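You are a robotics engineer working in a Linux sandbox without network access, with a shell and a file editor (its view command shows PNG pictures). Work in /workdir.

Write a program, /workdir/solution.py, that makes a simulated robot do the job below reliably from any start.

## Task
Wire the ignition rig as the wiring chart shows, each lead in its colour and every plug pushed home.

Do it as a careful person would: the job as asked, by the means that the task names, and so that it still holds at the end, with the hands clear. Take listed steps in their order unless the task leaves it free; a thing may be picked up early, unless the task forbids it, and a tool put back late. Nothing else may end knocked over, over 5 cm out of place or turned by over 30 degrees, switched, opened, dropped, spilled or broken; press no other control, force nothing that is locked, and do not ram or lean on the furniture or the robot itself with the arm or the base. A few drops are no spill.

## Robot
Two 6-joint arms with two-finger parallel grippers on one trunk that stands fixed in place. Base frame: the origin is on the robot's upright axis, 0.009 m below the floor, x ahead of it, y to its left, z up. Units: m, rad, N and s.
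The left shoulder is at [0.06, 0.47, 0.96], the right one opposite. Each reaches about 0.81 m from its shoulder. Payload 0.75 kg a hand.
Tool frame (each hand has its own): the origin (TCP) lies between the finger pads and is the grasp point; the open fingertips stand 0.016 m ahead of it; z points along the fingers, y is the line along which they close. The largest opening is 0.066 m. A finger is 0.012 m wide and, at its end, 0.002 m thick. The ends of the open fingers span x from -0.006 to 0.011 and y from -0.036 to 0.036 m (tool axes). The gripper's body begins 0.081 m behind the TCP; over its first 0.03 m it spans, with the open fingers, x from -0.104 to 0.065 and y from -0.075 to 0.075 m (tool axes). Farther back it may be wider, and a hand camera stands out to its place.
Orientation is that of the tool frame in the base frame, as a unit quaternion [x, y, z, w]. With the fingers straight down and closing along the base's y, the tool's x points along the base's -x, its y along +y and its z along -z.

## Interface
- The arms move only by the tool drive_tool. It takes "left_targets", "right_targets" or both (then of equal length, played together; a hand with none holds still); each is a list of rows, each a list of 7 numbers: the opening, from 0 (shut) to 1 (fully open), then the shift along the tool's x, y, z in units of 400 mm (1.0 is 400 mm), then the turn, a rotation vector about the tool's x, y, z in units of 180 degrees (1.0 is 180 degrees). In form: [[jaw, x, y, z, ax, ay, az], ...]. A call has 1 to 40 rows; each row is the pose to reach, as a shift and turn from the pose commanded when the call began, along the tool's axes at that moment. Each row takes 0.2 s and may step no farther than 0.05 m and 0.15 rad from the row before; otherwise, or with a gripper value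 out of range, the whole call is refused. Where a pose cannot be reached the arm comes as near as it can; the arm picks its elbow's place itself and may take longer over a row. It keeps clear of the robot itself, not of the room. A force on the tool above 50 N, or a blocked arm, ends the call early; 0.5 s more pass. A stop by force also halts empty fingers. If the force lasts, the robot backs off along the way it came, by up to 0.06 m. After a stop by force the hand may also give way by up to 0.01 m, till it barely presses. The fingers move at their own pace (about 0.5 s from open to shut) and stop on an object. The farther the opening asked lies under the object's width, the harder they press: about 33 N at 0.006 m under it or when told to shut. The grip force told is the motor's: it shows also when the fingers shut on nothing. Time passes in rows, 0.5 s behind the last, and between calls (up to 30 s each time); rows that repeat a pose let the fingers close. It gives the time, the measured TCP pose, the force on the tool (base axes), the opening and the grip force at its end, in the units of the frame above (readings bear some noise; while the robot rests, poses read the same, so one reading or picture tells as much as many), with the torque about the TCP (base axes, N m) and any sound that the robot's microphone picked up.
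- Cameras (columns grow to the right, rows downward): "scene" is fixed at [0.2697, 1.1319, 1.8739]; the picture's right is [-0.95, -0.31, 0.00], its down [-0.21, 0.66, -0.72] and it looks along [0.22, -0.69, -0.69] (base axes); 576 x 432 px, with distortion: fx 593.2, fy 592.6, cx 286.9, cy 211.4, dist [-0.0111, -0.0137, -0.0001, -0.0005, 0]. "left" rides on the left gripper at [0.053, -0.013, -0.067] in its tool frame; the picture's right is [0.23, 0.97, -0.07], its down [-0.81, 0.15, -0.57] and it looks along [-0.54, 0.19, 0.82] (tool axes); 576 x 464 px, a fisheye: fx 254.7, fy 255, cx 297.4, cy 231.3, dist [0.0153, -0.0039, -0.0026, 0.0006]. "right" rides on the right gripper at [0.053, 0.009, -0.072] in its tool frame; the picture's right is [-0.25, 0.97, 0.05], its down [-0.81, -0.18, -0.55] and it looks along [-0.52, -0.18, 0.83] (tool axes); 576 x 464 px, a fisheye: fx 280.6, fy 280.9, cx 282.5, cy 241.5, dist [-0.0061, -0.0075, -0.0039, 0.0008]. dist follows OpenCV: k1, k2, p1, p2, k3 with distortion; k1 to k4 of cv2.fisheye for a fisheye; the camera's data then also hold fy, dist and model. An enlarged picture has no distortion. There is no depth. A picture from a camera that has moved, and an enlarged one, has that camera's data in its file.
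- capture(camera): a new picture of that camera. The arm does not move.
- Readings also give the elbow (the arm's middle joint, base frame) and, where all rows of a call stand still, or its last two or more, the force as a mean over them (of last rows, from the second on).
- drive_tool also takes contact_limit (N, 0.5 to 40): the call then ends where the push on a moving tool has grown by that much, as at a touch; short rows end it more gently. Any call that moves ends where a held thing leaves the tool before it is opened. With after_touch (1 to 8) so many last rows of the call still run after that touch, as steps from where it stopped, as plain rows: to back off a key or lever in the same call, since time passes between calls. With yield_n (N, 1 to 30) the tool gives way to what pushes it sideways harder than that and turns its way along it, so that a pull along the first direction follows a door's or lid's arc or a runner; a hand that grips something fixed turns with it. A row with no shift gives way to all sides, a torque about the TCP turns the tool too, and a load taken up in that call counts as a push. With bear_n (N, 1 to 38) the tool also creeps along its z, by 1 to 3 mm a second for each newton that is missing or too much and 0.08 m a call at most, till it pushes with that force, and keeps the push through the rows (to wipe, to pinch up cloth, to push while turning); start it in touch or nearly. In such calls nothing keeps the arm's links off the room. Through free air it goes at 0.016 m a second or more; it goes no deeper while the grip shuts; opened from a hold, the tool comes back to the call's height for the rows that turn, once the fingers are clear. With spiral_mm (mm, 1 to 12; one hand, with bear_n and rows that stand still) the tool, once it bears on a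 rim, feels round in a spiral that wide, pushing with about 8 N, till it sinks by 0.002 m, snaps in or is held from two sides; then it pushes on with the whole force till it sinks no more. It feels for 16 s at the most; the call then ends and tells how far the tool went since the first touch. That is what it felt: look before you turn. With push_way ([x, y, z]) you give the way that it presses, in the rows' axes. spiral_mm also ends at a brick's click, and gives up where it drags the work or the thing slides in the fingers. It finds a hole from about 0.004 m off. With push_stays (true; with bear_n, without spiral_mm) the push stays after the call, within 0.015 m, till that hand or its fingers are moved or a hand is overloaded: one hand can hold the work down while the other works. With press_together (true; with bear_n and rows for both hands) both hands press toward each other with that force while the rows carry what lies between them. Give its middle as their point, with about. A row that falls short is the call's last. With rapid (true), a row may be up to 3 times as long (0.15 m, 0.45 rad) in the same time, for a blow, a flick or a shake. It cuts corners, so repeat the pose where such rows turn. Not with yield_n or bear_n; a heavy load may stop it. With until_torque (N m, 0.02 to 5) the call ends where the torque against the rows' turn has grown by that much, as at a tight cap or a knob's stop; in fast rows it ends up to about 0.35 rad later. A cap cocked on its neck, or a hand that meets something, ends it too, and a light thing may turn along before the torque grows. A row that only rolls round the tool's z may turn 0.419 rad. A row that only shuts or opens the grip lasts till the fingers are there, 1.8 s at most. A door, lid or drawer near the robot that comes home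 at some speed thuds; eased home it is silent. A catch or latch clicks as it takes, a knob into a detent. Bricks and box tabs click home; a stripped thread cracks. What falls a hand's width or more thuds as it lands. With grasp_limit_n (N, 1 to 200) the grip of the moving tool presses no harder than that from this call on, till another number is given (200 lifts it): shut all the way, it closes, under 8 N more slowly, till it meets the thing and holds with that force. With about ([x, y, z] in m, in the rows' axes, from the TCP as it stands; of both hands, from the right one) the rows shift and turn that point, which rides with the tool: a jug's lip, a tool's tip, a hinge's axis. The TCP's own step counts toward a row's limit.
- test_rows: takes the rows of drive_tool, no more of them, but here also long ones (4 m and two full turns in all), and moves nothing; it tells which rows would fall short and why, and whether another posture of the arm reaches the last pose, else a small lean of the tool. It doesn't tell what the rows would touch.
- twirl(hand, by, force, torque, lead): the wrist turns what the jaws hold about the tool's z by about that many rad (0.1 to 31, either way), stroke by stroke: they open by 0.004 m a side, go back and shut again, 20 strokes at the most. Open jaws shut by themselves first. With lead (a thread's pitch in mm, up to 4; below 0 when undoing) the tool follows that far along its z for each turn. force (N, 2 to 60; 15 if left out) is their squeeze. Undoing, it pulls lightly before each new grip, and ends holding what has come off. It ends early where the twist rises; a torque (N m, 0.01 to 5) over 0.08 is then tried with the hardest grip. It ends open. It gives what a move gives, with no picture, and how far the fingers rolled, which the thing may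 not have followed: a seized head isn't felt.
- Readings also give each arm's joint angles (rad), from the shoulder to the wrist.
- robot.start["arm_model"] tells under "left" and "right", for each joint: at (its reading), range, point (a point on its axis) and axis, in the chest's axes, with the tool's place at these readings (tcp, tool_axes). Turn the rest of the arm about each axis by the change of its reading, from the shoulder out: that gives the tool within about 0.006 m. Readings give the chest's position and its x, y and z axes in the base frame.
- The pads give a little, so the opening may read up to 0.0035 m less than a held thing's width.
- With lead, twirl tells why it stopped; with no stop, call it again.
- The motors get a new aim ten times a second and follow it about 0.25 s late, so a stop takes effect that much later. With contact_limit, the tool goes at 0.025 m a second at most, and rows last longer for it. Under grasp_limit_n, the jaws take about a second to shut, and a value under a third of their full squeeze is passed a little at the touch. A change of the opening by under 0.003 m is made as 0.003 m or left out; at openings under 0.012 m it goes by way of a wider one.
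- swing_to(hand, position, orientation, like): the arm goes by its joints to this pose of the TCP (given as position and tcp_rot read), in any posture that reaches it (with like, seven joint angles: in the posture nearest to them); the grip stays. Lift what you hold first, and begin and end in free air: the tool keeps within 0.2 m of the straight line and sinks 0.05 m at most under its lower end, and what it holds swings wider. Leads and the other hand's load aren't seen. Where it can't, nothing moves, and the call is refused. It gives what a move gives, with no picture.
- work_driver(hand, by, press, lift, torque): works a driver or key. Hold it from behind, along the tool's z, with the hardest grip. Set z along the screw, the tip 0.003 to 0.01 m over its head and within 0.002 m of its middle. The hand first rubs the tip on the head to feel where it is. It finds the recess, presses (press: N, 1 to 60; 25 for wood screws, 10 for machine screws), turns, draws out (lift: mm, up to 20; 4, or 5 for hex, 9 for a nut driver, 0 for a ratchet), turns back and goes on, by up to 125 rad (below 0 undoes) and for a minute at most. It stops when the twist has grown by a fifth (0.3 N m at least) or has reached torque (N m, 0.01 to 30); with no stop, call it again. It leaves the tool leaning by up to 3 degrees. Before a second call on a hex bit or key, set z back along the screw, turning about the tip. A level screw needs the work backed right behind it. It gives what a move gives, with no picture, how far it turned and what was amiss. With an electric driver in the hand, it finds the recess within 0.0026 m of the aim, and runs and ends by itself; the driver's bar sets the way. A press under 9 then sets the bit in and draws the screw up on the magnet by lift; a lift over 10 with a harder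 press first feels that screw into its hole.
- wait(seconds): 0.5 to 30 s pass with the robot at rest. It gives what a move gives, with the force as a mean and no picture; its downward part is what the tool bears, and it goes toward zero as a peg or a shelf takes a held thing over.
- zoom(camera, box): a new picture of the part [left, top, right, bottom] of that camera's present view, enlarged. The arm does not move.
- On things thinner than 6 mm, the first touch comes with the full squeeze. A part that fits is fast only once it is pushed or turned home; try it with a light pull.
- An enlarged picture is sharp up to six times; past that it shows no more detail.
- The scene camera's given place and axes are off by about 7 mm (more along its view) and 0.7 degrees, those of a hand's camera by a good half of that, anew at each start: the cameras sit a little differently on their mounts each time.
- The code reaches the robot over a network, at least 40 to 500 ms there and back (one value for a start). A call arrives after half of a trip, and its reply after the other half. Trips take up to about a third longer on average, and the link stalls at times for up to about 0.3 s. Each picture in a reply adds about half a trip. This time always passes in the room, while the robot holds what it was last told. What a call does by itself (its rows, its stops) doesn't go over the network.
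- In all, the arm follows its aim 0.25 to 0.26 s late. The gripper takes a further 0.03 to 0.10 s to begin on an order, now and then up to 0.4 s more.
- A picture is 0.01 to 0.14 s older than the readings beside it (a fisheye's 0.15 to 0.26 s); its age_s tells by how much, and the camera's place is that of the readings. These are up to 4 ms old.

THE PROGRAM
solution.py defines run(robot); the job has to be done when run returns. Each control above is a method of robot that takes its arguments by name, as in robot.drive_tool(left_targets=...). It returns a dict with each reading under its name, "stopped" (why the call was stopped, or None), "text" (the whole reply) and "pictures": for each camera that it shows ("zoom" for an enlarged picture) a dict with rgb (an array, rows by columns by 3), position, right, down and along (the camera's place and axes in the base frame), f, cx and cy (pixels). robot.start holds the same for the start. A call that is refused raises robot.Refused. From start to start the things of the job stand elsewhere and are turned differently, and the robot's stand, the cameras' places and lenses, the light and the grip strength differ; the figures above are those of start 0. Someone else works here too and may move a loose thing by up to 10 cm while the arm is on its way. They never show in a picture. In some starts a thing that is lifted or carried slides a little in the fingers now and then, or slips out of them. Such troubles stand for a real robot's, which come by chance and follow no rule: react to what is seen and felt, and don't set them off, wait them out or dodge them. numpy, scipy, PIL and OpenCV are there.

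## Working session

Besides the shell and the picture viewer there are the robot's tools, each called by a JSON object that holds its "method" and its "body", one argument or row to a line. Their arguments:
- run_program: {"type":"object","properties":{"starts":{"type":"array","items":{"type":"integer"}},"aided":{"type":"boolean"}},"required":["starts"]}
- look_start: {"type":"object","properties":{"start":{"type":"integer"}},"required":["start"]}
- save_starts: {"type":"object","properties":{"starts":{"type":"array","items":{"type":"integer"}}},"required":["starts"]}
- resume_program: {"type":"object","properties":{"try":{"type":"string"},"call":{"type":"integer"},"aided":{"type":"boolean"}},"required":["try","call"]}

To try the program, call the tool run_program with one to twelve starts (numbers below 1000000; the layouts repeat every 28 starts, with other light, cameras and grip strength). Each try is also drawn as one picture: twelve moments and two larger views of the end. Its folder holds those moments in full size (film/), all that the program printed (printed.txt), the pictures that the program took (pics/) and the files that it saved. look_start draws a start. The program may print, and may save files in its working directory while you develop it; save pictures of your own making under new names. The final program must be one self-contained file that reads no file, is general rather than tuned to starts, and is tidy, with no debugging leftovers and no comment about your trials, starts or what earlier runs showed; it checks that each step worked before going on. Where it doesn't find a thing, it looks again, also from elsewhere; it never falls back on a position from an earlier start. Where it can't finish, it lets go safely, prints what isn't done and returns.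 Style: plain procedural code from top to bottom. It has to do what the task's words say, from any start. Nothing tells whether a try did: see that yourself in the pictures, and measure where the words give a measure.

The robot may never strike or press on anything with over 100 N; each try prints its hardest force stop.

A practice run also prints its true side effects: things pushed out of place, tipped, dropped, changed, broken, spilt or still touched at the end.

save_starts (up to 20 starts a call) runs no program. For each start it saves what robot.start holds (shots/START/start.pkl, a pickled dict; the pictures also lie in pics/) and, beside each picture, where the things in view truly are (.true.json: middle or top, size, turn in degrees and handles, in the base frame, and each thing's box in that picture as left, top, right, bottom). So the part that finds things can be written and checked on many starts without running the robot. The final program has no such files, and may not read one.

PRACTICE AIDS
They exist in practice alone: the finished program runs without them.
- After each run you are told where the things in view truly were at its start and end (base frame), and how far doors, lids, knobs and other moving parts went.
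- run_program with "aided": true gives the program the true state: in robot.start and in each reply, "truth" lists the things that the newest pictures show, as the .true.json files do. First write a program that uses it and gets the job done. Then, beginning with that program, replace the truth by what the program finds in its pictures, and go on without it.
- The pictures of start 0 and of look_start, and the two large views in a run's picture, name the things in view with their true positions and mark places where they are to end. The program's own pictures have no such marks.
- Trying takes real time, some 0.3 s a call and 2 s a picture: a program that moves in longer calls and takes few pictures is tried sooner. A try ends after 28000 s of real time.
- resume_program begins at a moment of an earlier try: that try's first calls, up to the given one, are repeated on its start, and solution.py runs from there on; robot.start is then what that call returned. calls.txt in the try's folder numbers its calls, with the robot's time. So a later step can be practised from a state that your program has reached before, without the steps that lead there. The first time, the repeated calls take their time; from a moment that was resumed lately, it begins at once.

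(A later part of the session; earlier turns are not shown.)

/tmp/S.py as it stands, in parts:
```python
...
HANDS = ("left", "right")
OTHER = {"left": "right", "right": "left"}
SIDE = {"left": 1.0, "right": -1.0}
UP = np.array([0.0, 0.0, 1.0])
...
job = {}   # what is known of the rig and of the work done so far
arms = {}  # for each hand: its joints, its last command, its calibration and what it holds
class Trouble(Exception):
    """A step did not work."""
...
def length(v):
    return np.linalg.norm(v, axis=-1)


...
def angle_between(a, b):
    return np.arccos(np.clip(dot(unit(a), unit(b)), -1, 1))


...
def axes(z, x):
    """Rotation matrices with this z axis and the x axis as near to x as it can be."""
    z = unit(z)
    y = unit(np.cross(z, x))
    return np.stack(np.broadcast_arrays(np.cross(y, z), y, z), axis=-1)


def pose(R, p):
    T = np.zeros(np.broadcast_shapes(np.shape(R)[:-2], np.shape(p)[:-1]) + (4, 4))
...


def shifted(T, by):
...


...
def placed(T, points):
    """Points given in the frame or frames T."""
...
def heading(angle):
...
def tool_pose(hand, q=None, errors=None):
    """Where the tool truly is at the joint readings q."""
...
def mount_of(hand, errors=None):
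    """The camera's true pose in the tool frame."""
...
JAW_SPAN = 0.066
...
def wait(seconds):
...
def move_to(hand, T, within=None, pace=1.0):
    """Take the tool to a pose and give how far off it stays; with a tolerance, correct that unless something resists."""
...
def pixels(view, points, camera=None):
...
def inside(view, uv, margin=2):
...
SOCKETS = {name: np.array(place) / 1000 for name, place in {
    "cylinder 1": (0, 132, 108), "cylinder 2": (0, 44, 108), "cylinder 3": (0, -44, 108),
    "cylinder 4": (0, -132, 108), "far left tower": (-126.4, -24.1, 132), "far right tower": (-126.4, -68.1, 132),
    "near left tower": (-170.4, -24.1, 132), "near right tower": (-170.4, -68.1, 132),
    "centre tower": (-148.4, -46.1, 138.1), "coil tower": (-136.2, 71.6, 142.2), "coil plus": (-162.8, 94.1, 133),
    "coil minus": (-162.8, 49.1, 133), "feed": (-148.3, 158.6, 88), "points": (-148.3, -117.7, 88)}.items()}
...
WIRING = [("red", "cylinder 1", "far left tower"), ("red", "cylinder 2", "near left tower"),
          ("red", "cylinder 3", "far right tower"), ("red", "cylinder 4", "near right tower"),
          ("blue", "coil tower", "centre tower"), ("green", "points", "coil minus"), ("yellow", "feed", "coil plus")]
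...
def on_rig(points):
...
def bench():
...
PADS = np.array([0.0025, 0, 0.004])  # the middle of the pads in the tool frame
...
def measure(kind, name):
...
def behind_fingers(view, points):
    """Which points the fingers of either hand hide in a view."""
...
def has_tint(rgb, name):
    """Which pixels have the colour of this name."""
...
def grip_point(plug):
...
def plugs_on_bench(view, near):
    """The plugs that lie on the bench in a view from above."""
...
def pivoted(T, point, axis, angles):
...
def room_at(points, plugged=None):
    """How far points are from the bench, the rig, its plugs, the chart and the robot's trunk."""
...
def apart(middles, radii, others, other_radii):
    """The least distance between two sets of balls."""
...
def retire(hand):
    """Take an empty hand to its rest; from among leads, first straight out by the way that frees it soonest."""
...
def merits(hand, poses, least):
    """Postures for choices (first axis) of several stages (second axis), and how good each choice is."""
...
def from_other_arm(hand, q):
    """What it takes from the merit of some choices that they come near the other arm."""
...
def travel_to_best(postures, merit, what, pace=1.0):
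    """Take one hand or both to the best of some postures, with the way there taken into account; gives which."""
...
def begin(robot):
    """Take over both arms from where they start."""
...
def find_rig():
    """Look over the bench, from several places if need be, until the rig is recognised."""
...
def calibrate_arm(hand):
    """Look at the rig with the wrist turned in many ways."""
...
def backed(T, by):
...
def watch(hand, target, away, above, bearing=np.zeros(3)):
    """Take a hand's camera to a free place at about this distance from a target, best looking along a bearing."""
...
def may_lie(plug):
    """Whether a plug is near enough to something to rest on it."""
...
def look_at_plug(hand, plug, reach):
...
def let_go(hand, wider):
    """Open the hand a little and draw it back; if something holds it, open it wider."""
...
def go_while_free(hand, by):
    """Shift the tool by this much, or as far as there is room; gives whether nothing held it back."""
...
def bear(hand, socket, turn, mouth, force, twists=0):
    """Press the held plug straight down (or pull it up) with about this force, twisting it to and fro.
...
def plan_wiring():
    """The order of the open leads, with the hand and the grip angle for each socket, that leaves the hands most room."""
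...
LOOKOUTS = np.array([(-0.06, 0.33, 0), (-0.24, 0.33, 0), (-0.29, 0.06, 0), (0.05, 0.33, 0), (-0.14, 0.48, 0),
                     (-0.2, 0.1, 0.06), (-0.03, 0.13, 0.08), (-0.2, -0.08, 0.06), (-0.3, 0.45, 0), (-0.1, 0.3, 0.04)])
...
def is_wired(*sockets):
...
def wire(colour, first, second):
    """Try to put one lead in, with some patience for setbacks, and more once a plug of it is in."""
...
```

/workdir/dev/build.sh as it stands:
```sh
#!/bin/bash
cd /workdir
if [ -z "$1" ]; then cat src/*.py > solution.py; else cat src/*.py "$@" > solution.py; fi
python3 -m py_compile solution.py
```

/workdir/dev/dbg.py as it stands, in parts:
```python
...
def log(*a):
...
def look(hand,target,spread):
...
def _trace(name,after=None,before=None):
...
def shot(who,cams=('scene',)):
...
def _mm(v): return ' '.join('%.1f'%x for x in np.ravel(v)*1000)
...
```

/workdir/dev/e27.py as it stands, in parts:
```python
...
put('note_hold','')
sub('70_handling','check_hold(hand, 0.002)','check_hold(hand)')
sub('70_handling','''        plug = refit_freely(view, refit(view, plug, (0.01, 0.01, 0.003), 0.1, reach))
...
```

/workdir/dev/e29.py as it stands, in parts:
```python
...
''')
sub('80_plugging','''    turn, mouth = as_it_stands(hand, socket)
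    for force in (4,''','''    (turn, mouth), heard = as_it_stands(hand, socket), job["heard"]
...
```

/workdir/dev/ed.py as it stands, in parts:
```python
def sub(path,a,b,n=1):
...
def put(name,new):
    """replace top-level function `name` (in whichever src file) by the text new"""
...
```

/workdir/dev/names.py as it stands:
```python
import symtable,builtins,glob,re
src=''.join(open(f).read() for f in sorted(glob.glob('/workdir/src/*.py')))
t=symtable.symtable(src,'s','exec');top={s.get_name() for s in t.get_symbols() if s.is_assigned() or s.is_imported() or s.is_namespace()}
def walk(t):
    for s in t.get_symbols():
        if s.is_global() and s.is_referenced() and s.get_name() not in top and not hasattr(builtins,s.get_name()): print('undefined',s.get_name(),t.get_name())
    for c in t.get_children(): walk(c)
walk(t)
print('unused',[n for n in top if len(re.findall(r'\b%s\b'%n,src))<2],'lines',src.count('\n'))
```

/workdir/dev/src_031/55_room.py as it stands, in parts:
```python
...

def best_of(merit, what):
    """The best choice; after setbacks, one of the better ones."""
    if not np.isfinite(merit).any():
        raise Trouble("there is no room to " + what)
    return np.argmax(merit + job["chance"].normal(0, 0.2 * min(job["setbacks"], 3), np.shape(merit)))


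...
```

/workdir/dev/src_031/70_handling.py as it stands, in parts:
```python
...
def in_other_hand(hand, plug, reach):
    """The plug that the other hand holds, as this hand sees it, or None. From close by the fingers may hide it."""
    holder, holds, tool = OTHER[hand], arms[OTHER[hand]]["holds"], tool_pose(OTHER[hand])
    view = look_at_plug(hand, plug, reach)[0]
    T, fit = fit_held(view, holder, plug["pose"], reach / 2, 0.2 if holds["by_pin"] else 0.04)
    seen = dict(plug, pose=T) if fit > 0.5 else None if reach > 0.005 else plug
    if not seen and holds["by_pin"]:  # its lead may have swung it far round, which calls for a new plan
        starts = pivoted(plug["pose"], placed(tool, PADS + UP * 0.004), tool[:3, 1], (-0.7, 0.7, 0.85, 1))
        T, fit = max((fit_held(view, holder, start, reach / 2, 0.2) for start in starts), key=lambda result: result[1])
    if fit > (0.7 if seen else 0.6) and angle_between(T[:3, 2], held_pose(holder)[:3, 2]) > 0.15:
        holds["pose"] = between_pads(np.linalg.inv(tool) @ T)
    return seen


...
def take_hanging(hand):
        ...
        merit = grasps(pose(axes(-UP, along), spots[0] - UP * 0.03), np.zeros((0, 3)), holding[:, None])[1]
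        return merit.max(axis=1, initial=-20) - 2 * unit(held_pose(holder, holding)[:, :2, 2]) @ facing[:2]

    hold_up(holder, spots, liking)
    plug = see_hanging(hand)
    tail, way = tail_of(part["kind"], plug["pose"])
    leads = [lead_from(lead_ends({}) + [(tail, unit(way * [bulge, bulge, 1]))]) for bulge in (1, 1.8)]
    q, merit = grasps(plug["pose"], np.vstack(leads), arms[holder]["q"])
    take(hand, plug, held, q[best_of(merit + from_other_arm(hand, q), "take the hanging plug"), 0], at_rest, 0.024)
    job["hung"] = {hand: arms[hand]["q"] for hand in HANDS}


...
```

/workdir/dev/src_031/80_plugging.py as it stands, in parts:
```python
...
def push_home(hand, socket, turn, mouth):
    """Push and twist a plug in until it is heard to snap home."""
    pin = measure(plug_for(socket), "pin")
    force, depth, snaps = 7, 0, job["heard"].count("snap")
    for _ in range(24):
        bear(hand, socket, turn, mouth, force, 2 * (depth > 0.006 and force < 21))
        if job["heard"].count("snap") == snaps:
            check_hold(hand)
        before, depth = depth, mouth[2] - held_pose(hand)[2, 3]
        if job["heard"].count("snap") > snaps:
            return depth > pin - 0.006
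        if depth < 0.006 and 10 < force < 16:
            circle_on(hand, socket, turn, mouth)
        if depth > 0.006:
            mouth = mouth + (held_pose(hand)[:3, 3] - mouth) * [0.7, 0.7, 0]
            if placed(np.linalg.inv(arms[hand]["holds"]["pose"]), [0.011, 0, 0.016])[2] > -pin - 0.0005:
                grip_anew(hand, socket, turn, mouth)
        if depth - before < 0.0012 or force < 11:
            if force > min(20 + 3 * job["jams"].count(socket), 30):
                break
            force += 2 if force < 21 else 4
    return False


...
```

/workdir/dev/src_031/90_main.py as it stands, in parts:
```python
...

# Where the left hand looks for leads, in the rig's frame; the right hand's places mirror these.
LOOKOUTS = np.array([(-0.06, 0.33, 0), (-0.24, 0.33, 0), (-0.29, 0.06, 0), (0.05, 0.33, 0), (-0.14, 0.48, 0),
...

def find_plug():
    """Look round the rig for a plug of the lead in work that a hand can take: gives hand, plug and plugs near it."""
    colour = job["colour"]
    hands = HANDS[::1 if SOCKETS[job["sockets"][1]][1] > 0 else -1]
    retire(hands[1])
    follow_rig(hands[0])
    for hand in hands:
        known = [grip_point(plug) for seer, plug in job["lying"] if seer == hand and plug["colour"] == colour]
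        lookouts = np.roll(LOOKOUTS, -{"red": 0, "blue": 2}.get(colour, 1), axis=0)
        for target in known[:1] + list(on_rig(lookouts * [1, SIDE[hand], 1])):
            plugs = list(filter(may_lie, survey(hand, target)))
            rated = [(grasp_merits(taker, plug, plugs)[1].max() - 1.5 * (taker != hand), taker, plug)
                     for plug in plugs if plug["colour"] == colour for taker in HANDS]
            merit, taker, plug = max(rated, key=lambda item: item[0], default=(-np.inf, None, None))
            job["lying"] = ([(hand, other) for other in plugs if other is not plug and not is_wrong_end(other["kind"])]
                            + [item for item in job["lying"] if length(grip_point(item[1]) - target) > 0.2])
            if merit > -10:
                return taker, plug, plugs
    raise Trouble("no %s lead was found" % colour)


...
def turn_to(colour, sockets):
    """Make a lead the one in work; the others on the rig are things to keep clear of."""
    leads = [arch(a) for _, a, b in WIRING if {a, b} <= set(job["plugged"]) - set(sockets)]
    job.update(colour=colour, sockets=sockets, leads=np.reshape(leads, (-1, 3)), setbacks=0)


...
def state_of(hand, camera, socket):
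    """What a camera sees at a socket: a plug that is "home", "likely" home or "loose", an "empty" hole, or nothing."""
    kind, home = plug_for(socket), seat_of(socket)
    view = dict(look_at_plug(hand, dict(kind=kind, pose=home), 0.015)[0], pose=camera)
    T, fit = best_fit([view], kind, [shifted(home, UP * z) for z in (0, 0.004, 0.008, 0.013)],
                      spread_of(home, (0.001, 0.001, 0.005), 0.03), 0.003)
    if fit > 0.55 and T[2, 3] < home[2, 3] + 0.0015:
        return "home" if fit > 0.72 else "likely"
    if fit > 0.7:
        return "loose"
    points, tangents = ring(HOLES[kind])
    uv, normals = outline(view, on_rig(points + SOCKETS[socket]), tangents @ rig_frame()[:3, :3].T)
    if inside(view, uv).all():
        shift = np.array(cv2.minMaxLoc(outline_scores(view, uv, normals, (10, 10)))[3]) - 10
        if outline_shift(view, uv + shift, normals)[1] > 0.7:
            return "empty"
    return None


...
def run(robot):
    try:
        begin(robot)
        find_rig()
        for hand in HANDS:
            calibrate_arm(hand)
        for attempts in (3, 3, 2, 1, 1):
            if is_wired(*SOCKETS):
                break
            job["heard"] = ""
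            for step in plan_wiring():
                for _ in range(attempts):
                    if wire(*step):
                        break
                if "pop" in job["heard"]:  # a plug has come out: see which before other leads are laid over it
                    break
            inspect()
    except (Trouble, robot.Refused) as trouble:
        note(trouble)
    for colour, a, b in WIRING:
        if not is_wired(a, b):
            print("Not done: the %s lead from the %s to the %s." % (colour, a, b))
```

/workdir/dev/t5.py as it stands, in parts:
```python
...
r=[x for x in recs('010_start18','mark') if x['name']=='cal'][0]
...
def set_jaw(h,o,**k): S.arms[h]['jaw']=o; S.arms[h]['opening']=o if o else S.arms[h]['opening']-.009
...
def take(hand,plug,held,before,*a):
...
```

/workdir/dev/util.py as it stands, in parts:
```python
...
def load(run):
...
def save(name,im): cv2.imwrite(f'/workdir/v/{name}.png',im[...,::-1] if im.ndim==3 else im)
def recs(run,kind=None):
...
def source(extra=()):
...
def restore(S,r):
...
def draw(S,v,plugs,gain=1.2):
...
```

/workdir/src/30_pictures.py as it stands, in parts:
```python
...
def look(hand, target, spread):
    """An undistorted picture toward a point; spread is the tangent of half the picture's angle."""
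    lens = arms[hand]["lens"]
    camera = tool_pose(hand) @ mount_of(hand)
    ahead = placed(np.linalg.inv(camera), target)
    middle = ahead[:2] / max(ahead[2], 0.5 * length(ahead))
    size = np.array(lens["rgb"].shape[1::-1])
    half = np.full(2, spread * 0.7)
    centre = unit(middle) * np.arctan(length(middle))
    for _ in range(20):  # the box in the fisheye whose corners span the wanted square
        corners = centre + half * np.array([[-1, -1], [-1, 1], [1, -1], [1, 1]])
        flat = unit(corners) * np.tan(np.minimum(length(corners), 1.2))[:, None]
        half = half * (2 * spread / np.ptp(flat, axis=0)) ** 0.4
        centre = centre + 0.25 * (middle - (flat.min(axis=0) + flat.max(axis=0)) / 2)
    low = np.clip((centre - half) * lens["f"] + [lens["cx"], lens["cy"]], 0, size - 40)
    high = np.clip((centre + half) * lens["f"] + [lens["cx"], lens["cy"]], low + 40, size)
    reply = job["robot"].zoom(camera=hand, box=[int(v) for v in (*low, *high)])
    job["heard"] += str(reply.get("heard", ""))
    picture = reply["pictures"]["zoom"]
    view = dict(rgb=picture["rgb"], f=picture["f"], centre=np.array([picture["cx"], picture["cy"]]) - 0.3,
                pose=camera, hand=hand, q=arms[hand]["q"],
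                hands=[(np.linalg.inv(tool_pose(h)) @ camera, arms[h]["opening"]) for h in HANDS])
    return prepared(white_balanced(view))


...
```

```bash
cd /workdir/dev; cat > e62.py <<'E'
from ed import *
sub('80_plugging','''        if job["heard"].count("snap") > snaps:
            return depth > pin - 0.006
''','''        if job["heard"].count("snap") > snaps:
            return -bear(hand, socket, turn, mouth, min(force + 2, 22), 1)[2] > pin - 0.006
''')
sub('80_plugging','"""Push and twist a plug in until it is heard to snap home."""','"""Push and twist a plug in until it is heard to snap, and then once more, right down on its shoulder."""')
sub('90_main','T[2, 3] < home[2, 3] + 0.0015:','T[2, 3] - home[2, 3] < (0.0025 if kind == "long" else 0.0015):')
sub('70_handling','''        starts = pivoted(plug["pose"], placed(tool, PADS + UP * 0.004), tool[:3, 1], (-0.7, 0.7, 0.85, 1))
''','''        view = look_at_plug(hand, plug, 0.045)[0]
        starts = pivoted(plug["pose"], placed(tool, PADS + UP * 0.004), tool[:3, 1], (-0.7, 0.5, 0.7, 0.9, 1.1, 1.3))
''')
sub('70_handling','''    take(hand, plug, held, q[best_of(merit + from_other_arm(hand, q), "take the hanging plug"), 0], at_rest, 0.024)
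''','''    before = q[best_of(merit + from_other_arm(hand, q) + in_sight(hand, q, grip_point(plug)), "take the hanging plug"), 0]
    job["sides"].append(tool_pose(hand, before)[:3, 2])
    take(hand, plug, held, before, at_rest, 0.024)
''')
sub('55_room','''def best_of(merit, what):''','''def in_sight(hand, q, point):
    """What it takes from the merit of some choices that leads hide a point, or that their side was tried in vain."""
    tools = tool_pose(hand, q)
    sight = np.linspace((tools @ mount_of(hand))[..., :3, 3], point, 8, endpoint=False, axis=-2)
    return (120 * np.minimum(apart(sight, np.zeros(8), job["leads"], 0).min(axis=1) - 0.03, 0)
            - sum(4 * np.maximum(1 - angle_between(tools[:, 0, :3, 2], side), 0) for side in job["sides"]))


def best_of(merit, what):''')
sub('90_main','leads=np.reshape(leads, (-1, 3)), setbacks=0)','leads=np.reshape(leads, (-1, 3)), setbacks=0, sides=[])')
sub('90_main','''def find_plug():''','''def cord_pieces(hand, target):
    """Middles and directions of pieces of loose cord round a place: thin, and of the lead's colour from three sides."""
    points = np.mgrid[-0.12:0.12:0.002, -0.12:0.12:0.002, 0.001:0.095:0.002].reshape(3, -1).T + [*target[:2], bench()]
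    for bearing in (0, 2, -2):
        watch(hand, target, 0.11, 0.29, heading(bearing))
        view = look(hand, target, 0.6)
        thin = cv2.morphologyEx(has_tint(view["smooth"], job["colour"]).astype(np.uint8), cv2.MORPH_TOPHAT, np.ones((17, 17)))
        uv = np.rint(pixels(view, points)).astype(int)
        columns, rows = uv[inside(view, uv)].T
        points = points[inside(view, uv)][cv2.dilate(thin, np.ones((5, 5)))[rows, columns] > 0]
        if len(points) < 50:
            return []
    points = points[(room_at(points + UP * 0.008) > 0.007) & (apart(points[:, None], np.zeros(1), job["leads"], 0) > 0.05)]
    pieces = []
    for point in points[::len(points) // 60 + 1]:
        near = points[length(points - point) < 0.018]
        spreads, ways = np.linalg.eigh(np.cov(near[:, :2].T, bias=True))
        if len(near) > 50 and spreads[1] > max(5 * spreads[0], 0.007 ** 2):
            pieces.append((near.mean(axis=0), np.append(ways[:, 1], 0)))
    return pieces


def lift_by_cord(hand, pieces):
    """Take a lead by a piece of its cord and lay it beside the rig."""
    set_jaw(hand, 0.02)
    T, shallow = map(np.array, zip(*[(backed(pose(axes(along * lean - UP, along * side), middle), by), by)
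                                     for middle, along in pieces for side in (1, -1)
                                     for lean in (-0.5, 0, 0.5) for by in (0.002, 0.005, 0.008, 0.011, 0.013)]))
    q, merit = merits(hand, np.stack([shifted(T, UP * z) for z in (0.06, 0, 0.24)], axis=1), np.array([0.008, -0.001, 0.01]))
    choice = travel_to_best({hand: q[:, 0]}, merit - 600 * shallow, "take a lead by its cord", 0.7)
    move_to(hand, T[choice], within=0.002, pace=0.4)
    set_jaw(hand, 0.0)
    if go_while_free(hand, UP * 0.04) and go_while_free(hand, UP * 0.26):
        for place in ([-0.12, 0.3, 0.3], [-0.14, 0.38, 0.03]):
            go_while_free(hand, on_rig(np.multiply(place, [1, SIDE[hand], 1])) - tool_pose(hand)[:3, 3])
    let_go(hand, 0.02)


def fetch_lead():
    """Bring a lead into the open that lies where neither of its plugs can be taken."""
    for lookout in np.roll(LOOKOUTS, -5, axis=0):
        for hand in HANDS:
            try:
                retire(OTHER[hand])
                pieces = cord_pieces(hand, on_rig(lookout * [1, SIDE[hand], 1]))
                if pieces:
                    lift_by_cord(hand, pieces)
                    return
            except Trouble as trouble:
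                print("The cord is looked for elsewhere: %s." % trouble)


def find_plug():''')
sub('90_main','''    raise Trouble("no %s lead was found" % colour)''','''    if job["setbacks"] % 2:
        fetch_lead()
    raise Trouble("no plug of a %s lead was within reach" % colour)''')
sub('20_arm','''    job["heard"] += str(reply.get("heard", ""))
    return reply''','''    job["heard"] += str(reply.get("heard", ""))
    job["time"] = reply["time_s"]
    return reply''')
sub('90_main','''            if is_wired(*SOCKETS):
                break''','''            if is_wired(*SOCKETS) or job["time"] > PATIENCE:
                break''')
sub('90_main','''                    if wire(*step):''','''                    if job["time"] > PATIENCE or wire(*step):''')
sub('90_main','''# Where the left hand looks''','''PATIENCE = 7000  # seconds after which no further lead is begun

# Where the left hand looks''')
E
python3 e62.py; cat r1.py; cat >> dbg.py <<'E'
_trace('cord_pieces',lambda r,h,t:log('  cord',h,t,len(r),[(m.round(3).tolist(),a[:2].round(1).tolist()) for m,a in r[::8]]))
_trace('go_while_free',lambda r,h,by:(log('  went',h,by,tool_pose(h)[:3,3],r,_mm(arms[h]['opening'])),shot('cord',('scene',h))) if arms[h]['jaw']==0 and not arms[h]['holds'] else None)
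_trace('calibrate_arm',lambda r,h:log('GREY',h,np.median(arms[h]['greys'],axis=0)))
E
cat > r2.py <<'E'


def _run(robot):
    robot.start=dict(robot.start,**robot.wait(seconds=.5))
    robot.start['pictures']={c:robot.capture(camera=c)['pictures'][c] for c in('scene','left','right')}
    if 'arm_model' not in robot.start: robot.start['arm_model']=_pk.load(open('/workdir/shots/13/start.pkl','rb'))['arm_model']
    begin(robot);find_rig()
    for hand in HANDS: calibrate_arm(hand)
    job['plugged']=[s for c,*ss in WIRING if c in('red','blue') for s in ss]
    for step in plan_wiring():
        if step[0]=='yellow': wire(*step)
E
python3 names.py; ./build.sh dev/dbg.py dev/r2.py; ls ../shots | tr '\n' ' '; timeout 500 python3 t5.py 11 2>&1 | tail -12 | cut -c1-260
```

```text
def _run(robot):
    resume_from(robot,'026_start169',453)
    job['jams']=[];robot.start=dict(robot.start,pictures=robot._r.capture(camera='scene')['pictures']);_N[0]+=1
    h,s='left','cylinder 2'
    T=held_pose(h);R=seat_of(s)[:3,:3].T@T[:3,:3];turn=np.arctan2(R[1,0],R[0,0])
    ahead=np.arctan2(*tool_pose(h)[1::-1, 2]);m=on_rig(SOCKETS[s])
    def go(f,side,z,see=True):
        steer(h,s,turn,m+heading(ahead)*f/1e3+heading(ahead+np.pi/2)*side/1e3,z/1e3)
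        if see: shot('%d,%d,%d'%(f,side,z),(h,))
    shot('before',(h,))
    # low approach
    go(-25,0,20);go(-20,0,5);go(0,0,4)
    # push on and back
    go(25,10,5);go(0,0,5)
    # over the lead
    go(0,0,70);go(25,0,70);go(25,0,15);go(0,0,8)
    try: plug_in(h,s,turn)
    except Trouble as t: note(t)
    shot('end')
unused ['run'] lines 2445
0 1 10 11 12 13 14 15 16 17 18 19 2 20 21 22 23 24 25 26 27 28 29 3 30 31 4 5 56 57 6 7 8 84 85 9 
START 11

 red: pick_up L[long 11](4); take_han R(8); bring_bo R(2); <-40>bring_on L(0); <-72>
 red: pick_up L[long 10](3); take_han R(7); bring_bo R(4); <-48>bring_on L(1); <-23>
 blue: pick_up L[short 8](4); take_han R(5); bring_bo R(3); <96>bring_on L(2); <40>
 red: pick_up R[long 8](3); hand_ove L(9); take_han R(5); bring_bo R(3); <-38>hand_ove R(7); bring_on R(4); <18>
 red: pick_up R[long 10](2); hand_ove L(9); take_han R(7); bring_bo R(5); <-53>hand_ove R(7); bring_on R(3); <32>
 green: pick_up R[bullet 8](3); take_han L(6); bring_bo L(9); <9>bring_on R(1); <30>
 yellow: pick_up L[bullet 6](3); hand_ove R(6); hand_ove L(6); take_han R(6); bring_bo R(8); <-33>bring_on L(2); <-37>
MOVES [200] twist [37. 46. 66. 96.] cpu 90.315075553
```

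{"method": "resume_program", "body": {
  "try": "031_start1021",
  "call": 806
}}

```text
start 1021: the program ran to its end; ended at 2877 s after 397 calls; force stops 1, the hardest at 50 N; side effects: none; picture: runs/032_start1021/film.png
truly, at the start (base frame, m): red plug lead middle [0.597, 0.32, 0.739]; short black plug middle [0.563, 0.215, 0.742], turned 60.0 degrees; long black plug middle [0.648, 0.214, 0.745], turned 98.0 degrees; red plug lead middle [0.5, 0.297, 0.739]; short black plug middle [0.452, 0.2, 0.742], turned 160.0 degrees; long black plug middle [0.529, 0.184, 0.745], turned 127.0 degrees; red plug lead middle [0.395, -0.392, 0.739]; short black plug middle [0.392, -0.283, 0.742], turned -162.0 degrees; long black plug middle [0.442, -0.294, 0.745], turned 160.0 degrees; red plug lead middle [0.621, -0.338, 0.739]; short black plug middle [0.644, -0.216, 0.742], turned 137.0 degrees; long black plug middle [0.746, -0.324, 0.745], turned -48.0 degrees; blue coil lead middle [0.331, 0.026, 0.739]; short black plug middle [0.296, 0.162, 0.742], turned 21.0 degrees; short black plug middle [0.318, -0.113, 0.742], turned 166.0 degrees; yellow wire middle [0.464, 0.307, 0.74]
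truly, at the end (base frame, m): red plug lead middle [0.498, 0.005, 0.935]; short black plug middle [0.453, -0.074, 0.865], turned -87.0 degrees; long black plug middle [0.58, 0.061, 0.836], turned 157.0 degrees; red plug lead middle [0.483, -0.012, 0.923]; short black plug middle [0.413, -0.071, 0.866], turned -119.0 degrees; long black plug middle [0.574, -0.02, 0.835], turned 118.0 degrees; red plug lead middle [0.526, -0.154, 0.902]; short black plug middle [0.45, -0.114, 0.866], turned 61.0 degrees; long black plug middle [0.568, -0.101, 0.835], turned 136.0 degrees; red plug lead middle [0.505, -0.107, 0.907]; short black plug middle [0.41, -0.111, 0.865], turned 98.0 degrees; long black plug middle [0.562, -0.182, 0.835], turned 15.0 degrees; blue coil lead middle [0.44, -0.038, 0.948]; short black plug middle [0.451, 0.015, 0.874], turned -7.0 degrees; short black plug middle [0.431, -0.093, 0.871], turned -171.0 degrees; yellow wire middle [0.457, 0.319, 0.748]
```

```bash
cd /workdir; grep -v "  seen \[\]" runs/032_start1021/log.txt | cut -c1-230 | head -60; cd dev; python3 shots.py 032_start1021 260 5 20
```

```text
[27 1825s r2128] GREY left [1.0675 0.9864 0.9468]
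[48 1880s r2163] GREY right [1.0235 1.     0.9783]
[48 1880s r2165] PLAN yellow r:coil plus 65, l:feed 65 | green l:coil minus 65, r:points 65
[48 1880s r2165] MARK wire yellow
[48 1880s r2165] MARK find_plug 
[51 1889s r2170]   rig [ 0.5701 -0.0627  0.7336 -0.0808  0.9243]
[57 1899s r2182]   seen [('yellow', 'bullet', 0.65)]
[85 1978s r2261]   seen [('green', 'bullet', 0.93), ('green', 'bullet', 0.91)]
[88 1983s r2268]   seen [('green', 'bullet', 0.8), ('green', 'bullet', 0.79)]
[113 2047s r2329] TROUBLE no plug of a yellow lead was within reach ['next_step', 'find_plug']
[113 2047s r2329] MARK recover 
[120 2062s r2336] MARK find_plug 
[122 2067s r2341]   rig [ 0.5701 -0.0627  0.7336 -0.0808  0.9243]
[129 2085s r2363]   seen [('blue', 'short', 0.91), ('yellow', 'bullet', 0.7), ('yellow', 'bullet', 0.65), ('blue', 'short', 0.6)]
[132 2102s r2377]   seen [('blue', 'short', 0.73)]
[158 2182s r2460]   seen [('green', 'bullet', 0.89), ('green', 'bullet', 0.88)]
[161 2188s r2466]   seen [('green', 'bullet', 0.88), ('green', 'bullet', 0.78)]
[168 2211s r2490]   seen [('red', 'long', 0.81)]
[181 2252s r2537]   seen [('green', 'bullet', 0.93)]
[187 2264s r2557]   seen [('green', 'bullet', 0.72)]
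[195 2303s r2585]   cord left [0.3933 0.0444 0.789 ] 45 [([0.352, 0.065, 0.815], [-1.0, -0.3]), ([0.362, 0.068, 0.82], [-1.0, -0.1]), ([0.373, 0.054, 0.768], [-1.0, 0.1]), ([0.383, 0.068, 0.819], [-1.0, 0.1]), ([0.395, 0.054, 0.76
[200 2314s r2599]   went left [0.   0.   0.04] [0.3576 0.0555 0.8161] True 0.0
[203 2321s r2604]   went left [0.   0.   0.26] [0.3565 0.0556 1.0762] True 0.0
[206 2327s r2609]   went left [ 0.1254  0.1671 -0.0653] [0.4805 0.2231 1.0086] True 0.0
[209 2334s r2614]   went left [-0.0111  0.0747 -0.2473] [0.4731 0.2925 0.7814] True 0.0
[214 2338s r2619] TROUBLE no plug of a yellow lead was within reach ['next_step', 'find_plug']
[214 2338s r2619] MARK recover 
[222 2360s r2634] MARK find_plug 
[224 2364s r2639]   rig [ 0.5701 -0.0627  0.7336 -0.0808  0.9243]
[259 2464s r2748]   seen [('green', 'bullet', 0.9), ('green', 'bullet', 0.87)]
[263 2477s r2764]   seen [('red', 'long', 0.99), ('green', 'bullet', 0.81), ('green', 'bullet', 0.76)]
[283 2548s r2833]   seen [('green', 'bullet', 0.9), ('green', 'bullet', 0.62)]
[289 2562s r2851]   seen [('green', 'bullet', 0.65)]
[290 2562s r2854] TROUBLE no plug of a yellow lead was within reach ['next_step', 'find_plug']
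[290 2562s r2854] MARK recover 
[297 2583s r2866] MARK find_plug 
[299 2588s r2870]   rig [ 0.5701 -0.0627  0.7336 -0.0808  0.9243]
[305 2600s r2887]   seen [('red', 'long', 0.68)]
[334 2702s r2994]   seen [('green', 'bullet', 0.93), ('green', 'bullet', 0.8)]
[338 2714s r3009]   seen [('green', 'bullet', 0.76), ('red', 'short', 0.75), ('red', 'short', 0.6)]
[344 2735s r3029]   seen [('green', 'bullet', 0.82), ('green', 'bullet', 0.74)]
[356 2778s r3069]   seen [('green', 'bullet', 0.87)]
[370 2821s r3102]   cord left [0.3933 0.0444 0.789 ] 49 [([0.343, 0.056, 0.758], [-0.0, 1.0]), ([0.344, 0.06, 0.76], [0.2, 1.0]), ([0.351, 0.07, 0.768], [-0.8, -0.6]), ([0.359, 0.039, 0.753], [-1.0, 0.2]), ([0.368, 0.038, 0.755], 
[375 2833s r3113]   went left [0.   0.   0.04] [0.3723 0.0767 0.8109] True 1.4
[378 2840s r3125]   went left [0.   0.   0.26] [0.3725 0.0767 1.0696] True 1.4
[381 2845s r3134]   went left [ 0.1094  0.146  -0.0587] [0.4821 0.2221 1.0111] True 1.4
[384 2852s r3147]   went left [-0.0127  0.0757 -0.2498] [0.4708 0.2974 0.7626] True 1.4
[389 2856s r3155] TROUBLE no plug of a yellow lead was within reach ['next_step', 'find_plug']
[389 2856s r3155] MARK recover 
[397 2877s r3169] END real 3169 cpu 309
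```

View /workdir/v/views.png

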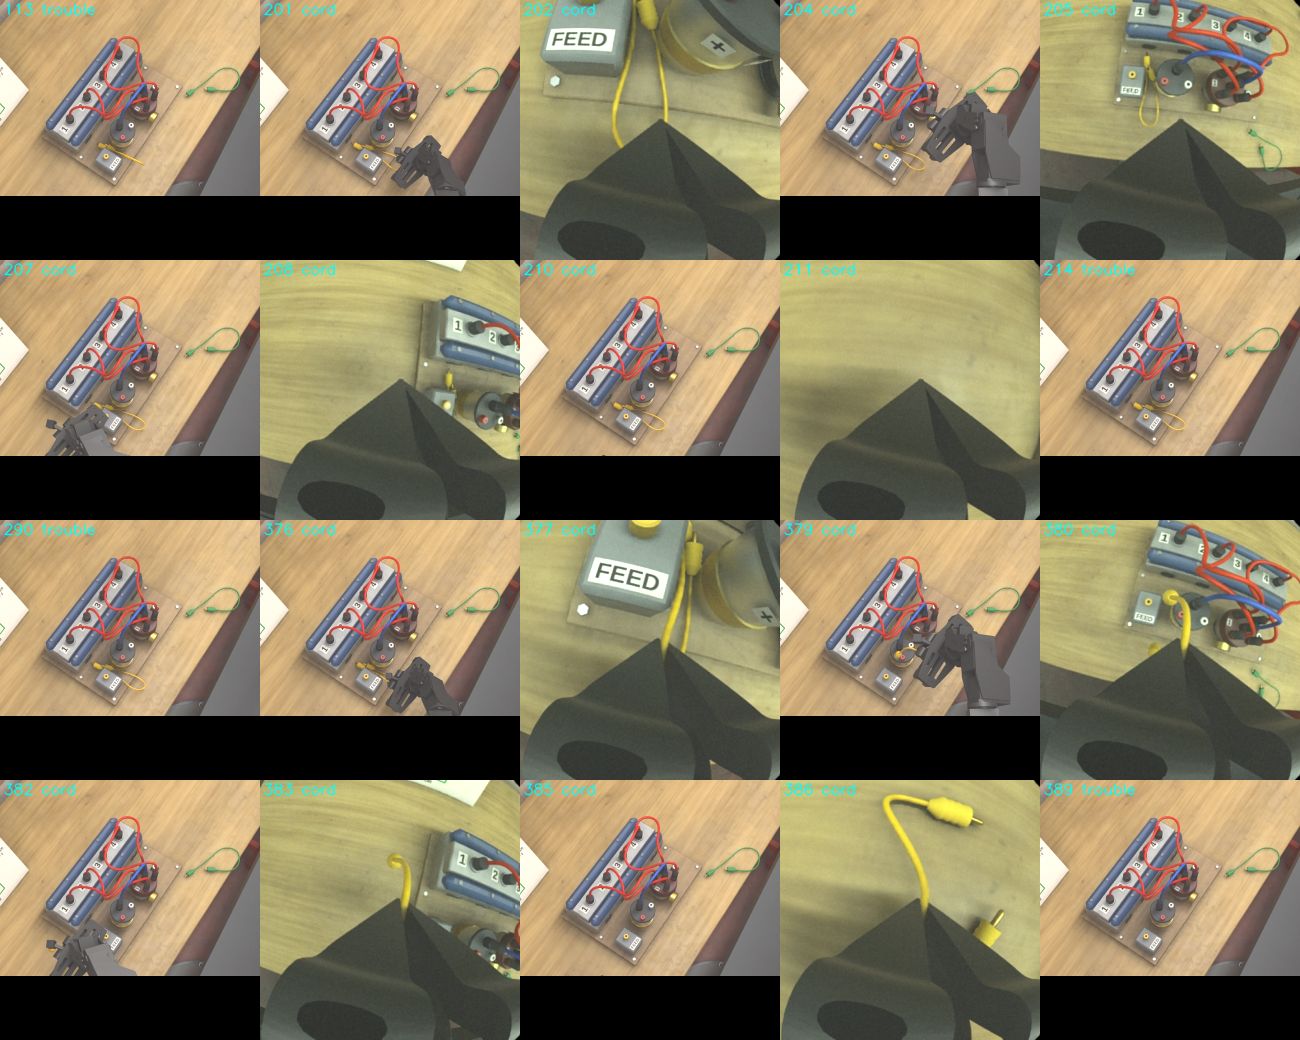

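```bash
cd /workdir/dev; cat > e63.py <<'E'
from ed import *
put('lift_by_cord','''def lift_by_cord(hand, pieces):
    """Take a lead by a piece of its cord, best the uppermost, and lay it beside the rig; gives whether it was caught."""
    set_jaw(hand, 0.02)
    T, shallow = map(np.array, zip(*[(backed(pose(axes(along * lean - UP, along * side), middle), by), by)
                                     for middle, along in pieces for side in (1, -1)
                                     for lean in (-0.5, 0, 0.5) for by in (0.002, 0.005, 0.008, 0.011, 0.013)]))
    q, merit = merits(hand, np.stack([shifted(T, UP * z) for z in (0.06, 0, 0.24)], axis=1), np.array([0.008, -0.001, 0.01]))
    choice = travel_to_best({hand: q[:, 0]}, merit - 600 * shallow + 40 * T[:, 2, 3], "take a lead by its cord", 0.7)
    move_to(hand, T[choice], within=0.002, pace=0.4)
    set_jaw(hand, 0.0)
    caught = 0.0003 < arms[hand]["opening"] < 0.008
    if caught and go_while_free(hand, UP * 0.04) and go_while_free(hand, UP * 0.26):
        for place in ([-0.12, 0.3, 0.3], [-0.14, 0.38, 0.03]):
            go_while_free(hand, on_rig(np.multiply(place, [1, SIDE[hand], 1])) - tool_pose(hand)[:3, 3])
    let_go(hand, 0.02)
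    return caught''')
put('fetch_lead','''def fetch_lead():
    """Bring a lead into the open that lies where neither of its plugs can be taken."""
    for lookout in np.roll(LOOKOUTS, -5, axis=0):
        for hand in HANDS:
            try:
                retire(OTHER[hand])
                for _ in range(3):
                    set_jaw(hand, JAW_SPAN)
                    pieces = cord_pieces(hand, on_rig(lookout * [1, SIDE[hand], 1]))
                    if not pieces:
                        break
                    if lift_by_cord(hand, pieces):
                        return
            except Trouble as trouble:
                print("The cord is looked for elsewhere: %s." % trouble)''')
sub('90_main','''        if len(near) > 50 and spreads[1] > max(5 * spreads[0], 0.007 ** 2):''','''        if len(near) > 50 and spreads[1] > max(5 * spreads[0], 0.007 ** 2):''')
E
python3 e63.py; python3 names.py; cat > t60.py <<'E'
from util import *
S=source();ims=[]
for r in recs('032_start1021','view'):
    if r['n'] in(129,132,168,263,305,338):
        v=restore(S,r);P=S.plugs_on_bench(v,r['target']);print(r['n'],[(p['colour'],bool(S.may_lie(p)),S.grip_point(p).round(2)) for p in P if p['colour'] in('red','blue')])
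        ims.append(cv2.resize(draw(S,v,P),(320,320),interpolation=cv2.INTER_AREA))
save('views',np.vstack([np.hstack(ims[:3]),np.hstack(ims[3:])]))
E
python3 t60.py
```

```text
unused ['run'] lines 2450
129 [('blue', True, array([ 0.65, -0.07,  0.75])), ('blue', True, array([ 0.63, -0.06,  0.74]))]
132 [('blue', True, array([0.92, 0.28, 0.74]))]
168 [('red', True, array([ 0.19, -0.65,  0.74]))]
263 [('red', True, array([ 0.56, -0.2 ,  0.74]))]
305 [('red', True, array([0.5 , 0.08, 0.77]))]
338 [('red', True, array([0.57, 0.03, 0.75])), ('red', True, array([0.62, 0.  , 0.72]))]
```

View /workdir/v/views.png

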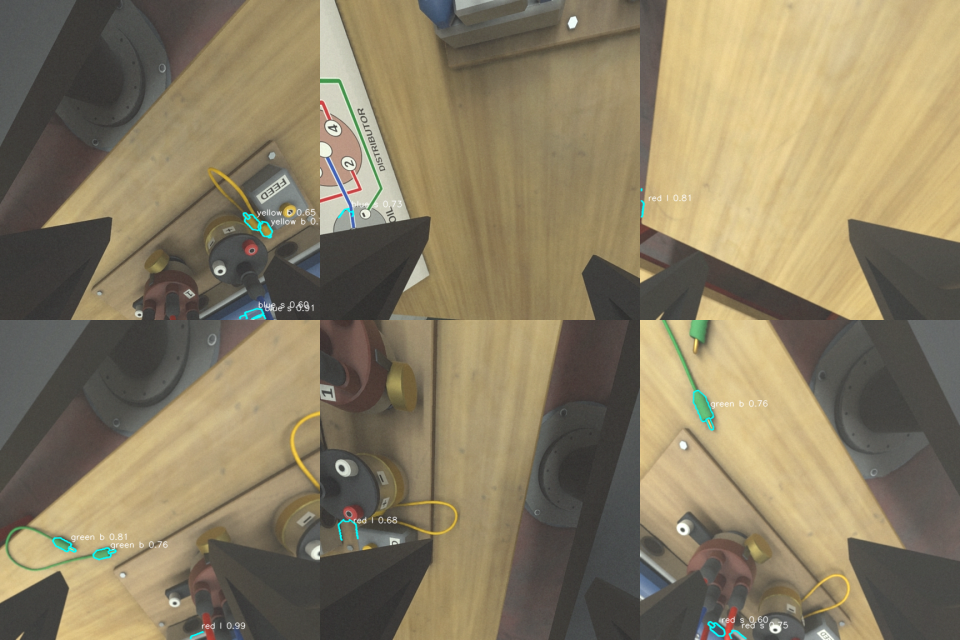

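```bash
cd /workdir/dev; cat > t61.py <<'E'
from util import *
S=source();S.prepared=lambda v:v
R=pickle.load(open('surv.pkl','rb'));out=[]
for r in R:
    v=restore(S,r)
    for p in r['b']:
        ax=S.placed(p['pose'],-S.UP*np.linspace(0,S.measure(p['kind'],'length'),9)[:,None])
        k=(S.inside(v,S.pixels(v,ax))&~S.behind_fingers(v,ax)).sum()
        out.append((k,S.room_at(S.grip_point(p)[None])[0]>0.002 and S.may_lie(p),p['fit']))
out=np.array(out)
for k in range(10): m=out[:,0]==k;print(k,m.sum(),int(out[m,1].sum()),out[m,2].mean().round(2) if m.any() else '',end=' | ')
E
python3 t61.py
```

```text
0 2 1 0.78 | 1 0 0  | 2 4 4 0.8 | 3 8 6 0.83 | 4 12 12 0.79 | 5 12 10 0.83 | 6 31 28 0.87 | 7 26 20 0.88 | 8 19 17 0.89 | 9 1088 972 0.91 | 
```

```bash
cd /workdir; dev/build.sh; cp solution.py dev/solution_033.py; rm -rf dev/src_033; cp -r src dev/src_033; grep -n "open(\|pickle\|truth\|_run\b" solution.py; wc -l solution.py; awk 'length>135' solution.py | wc -l
```

```text
2450 solution.py
1
```

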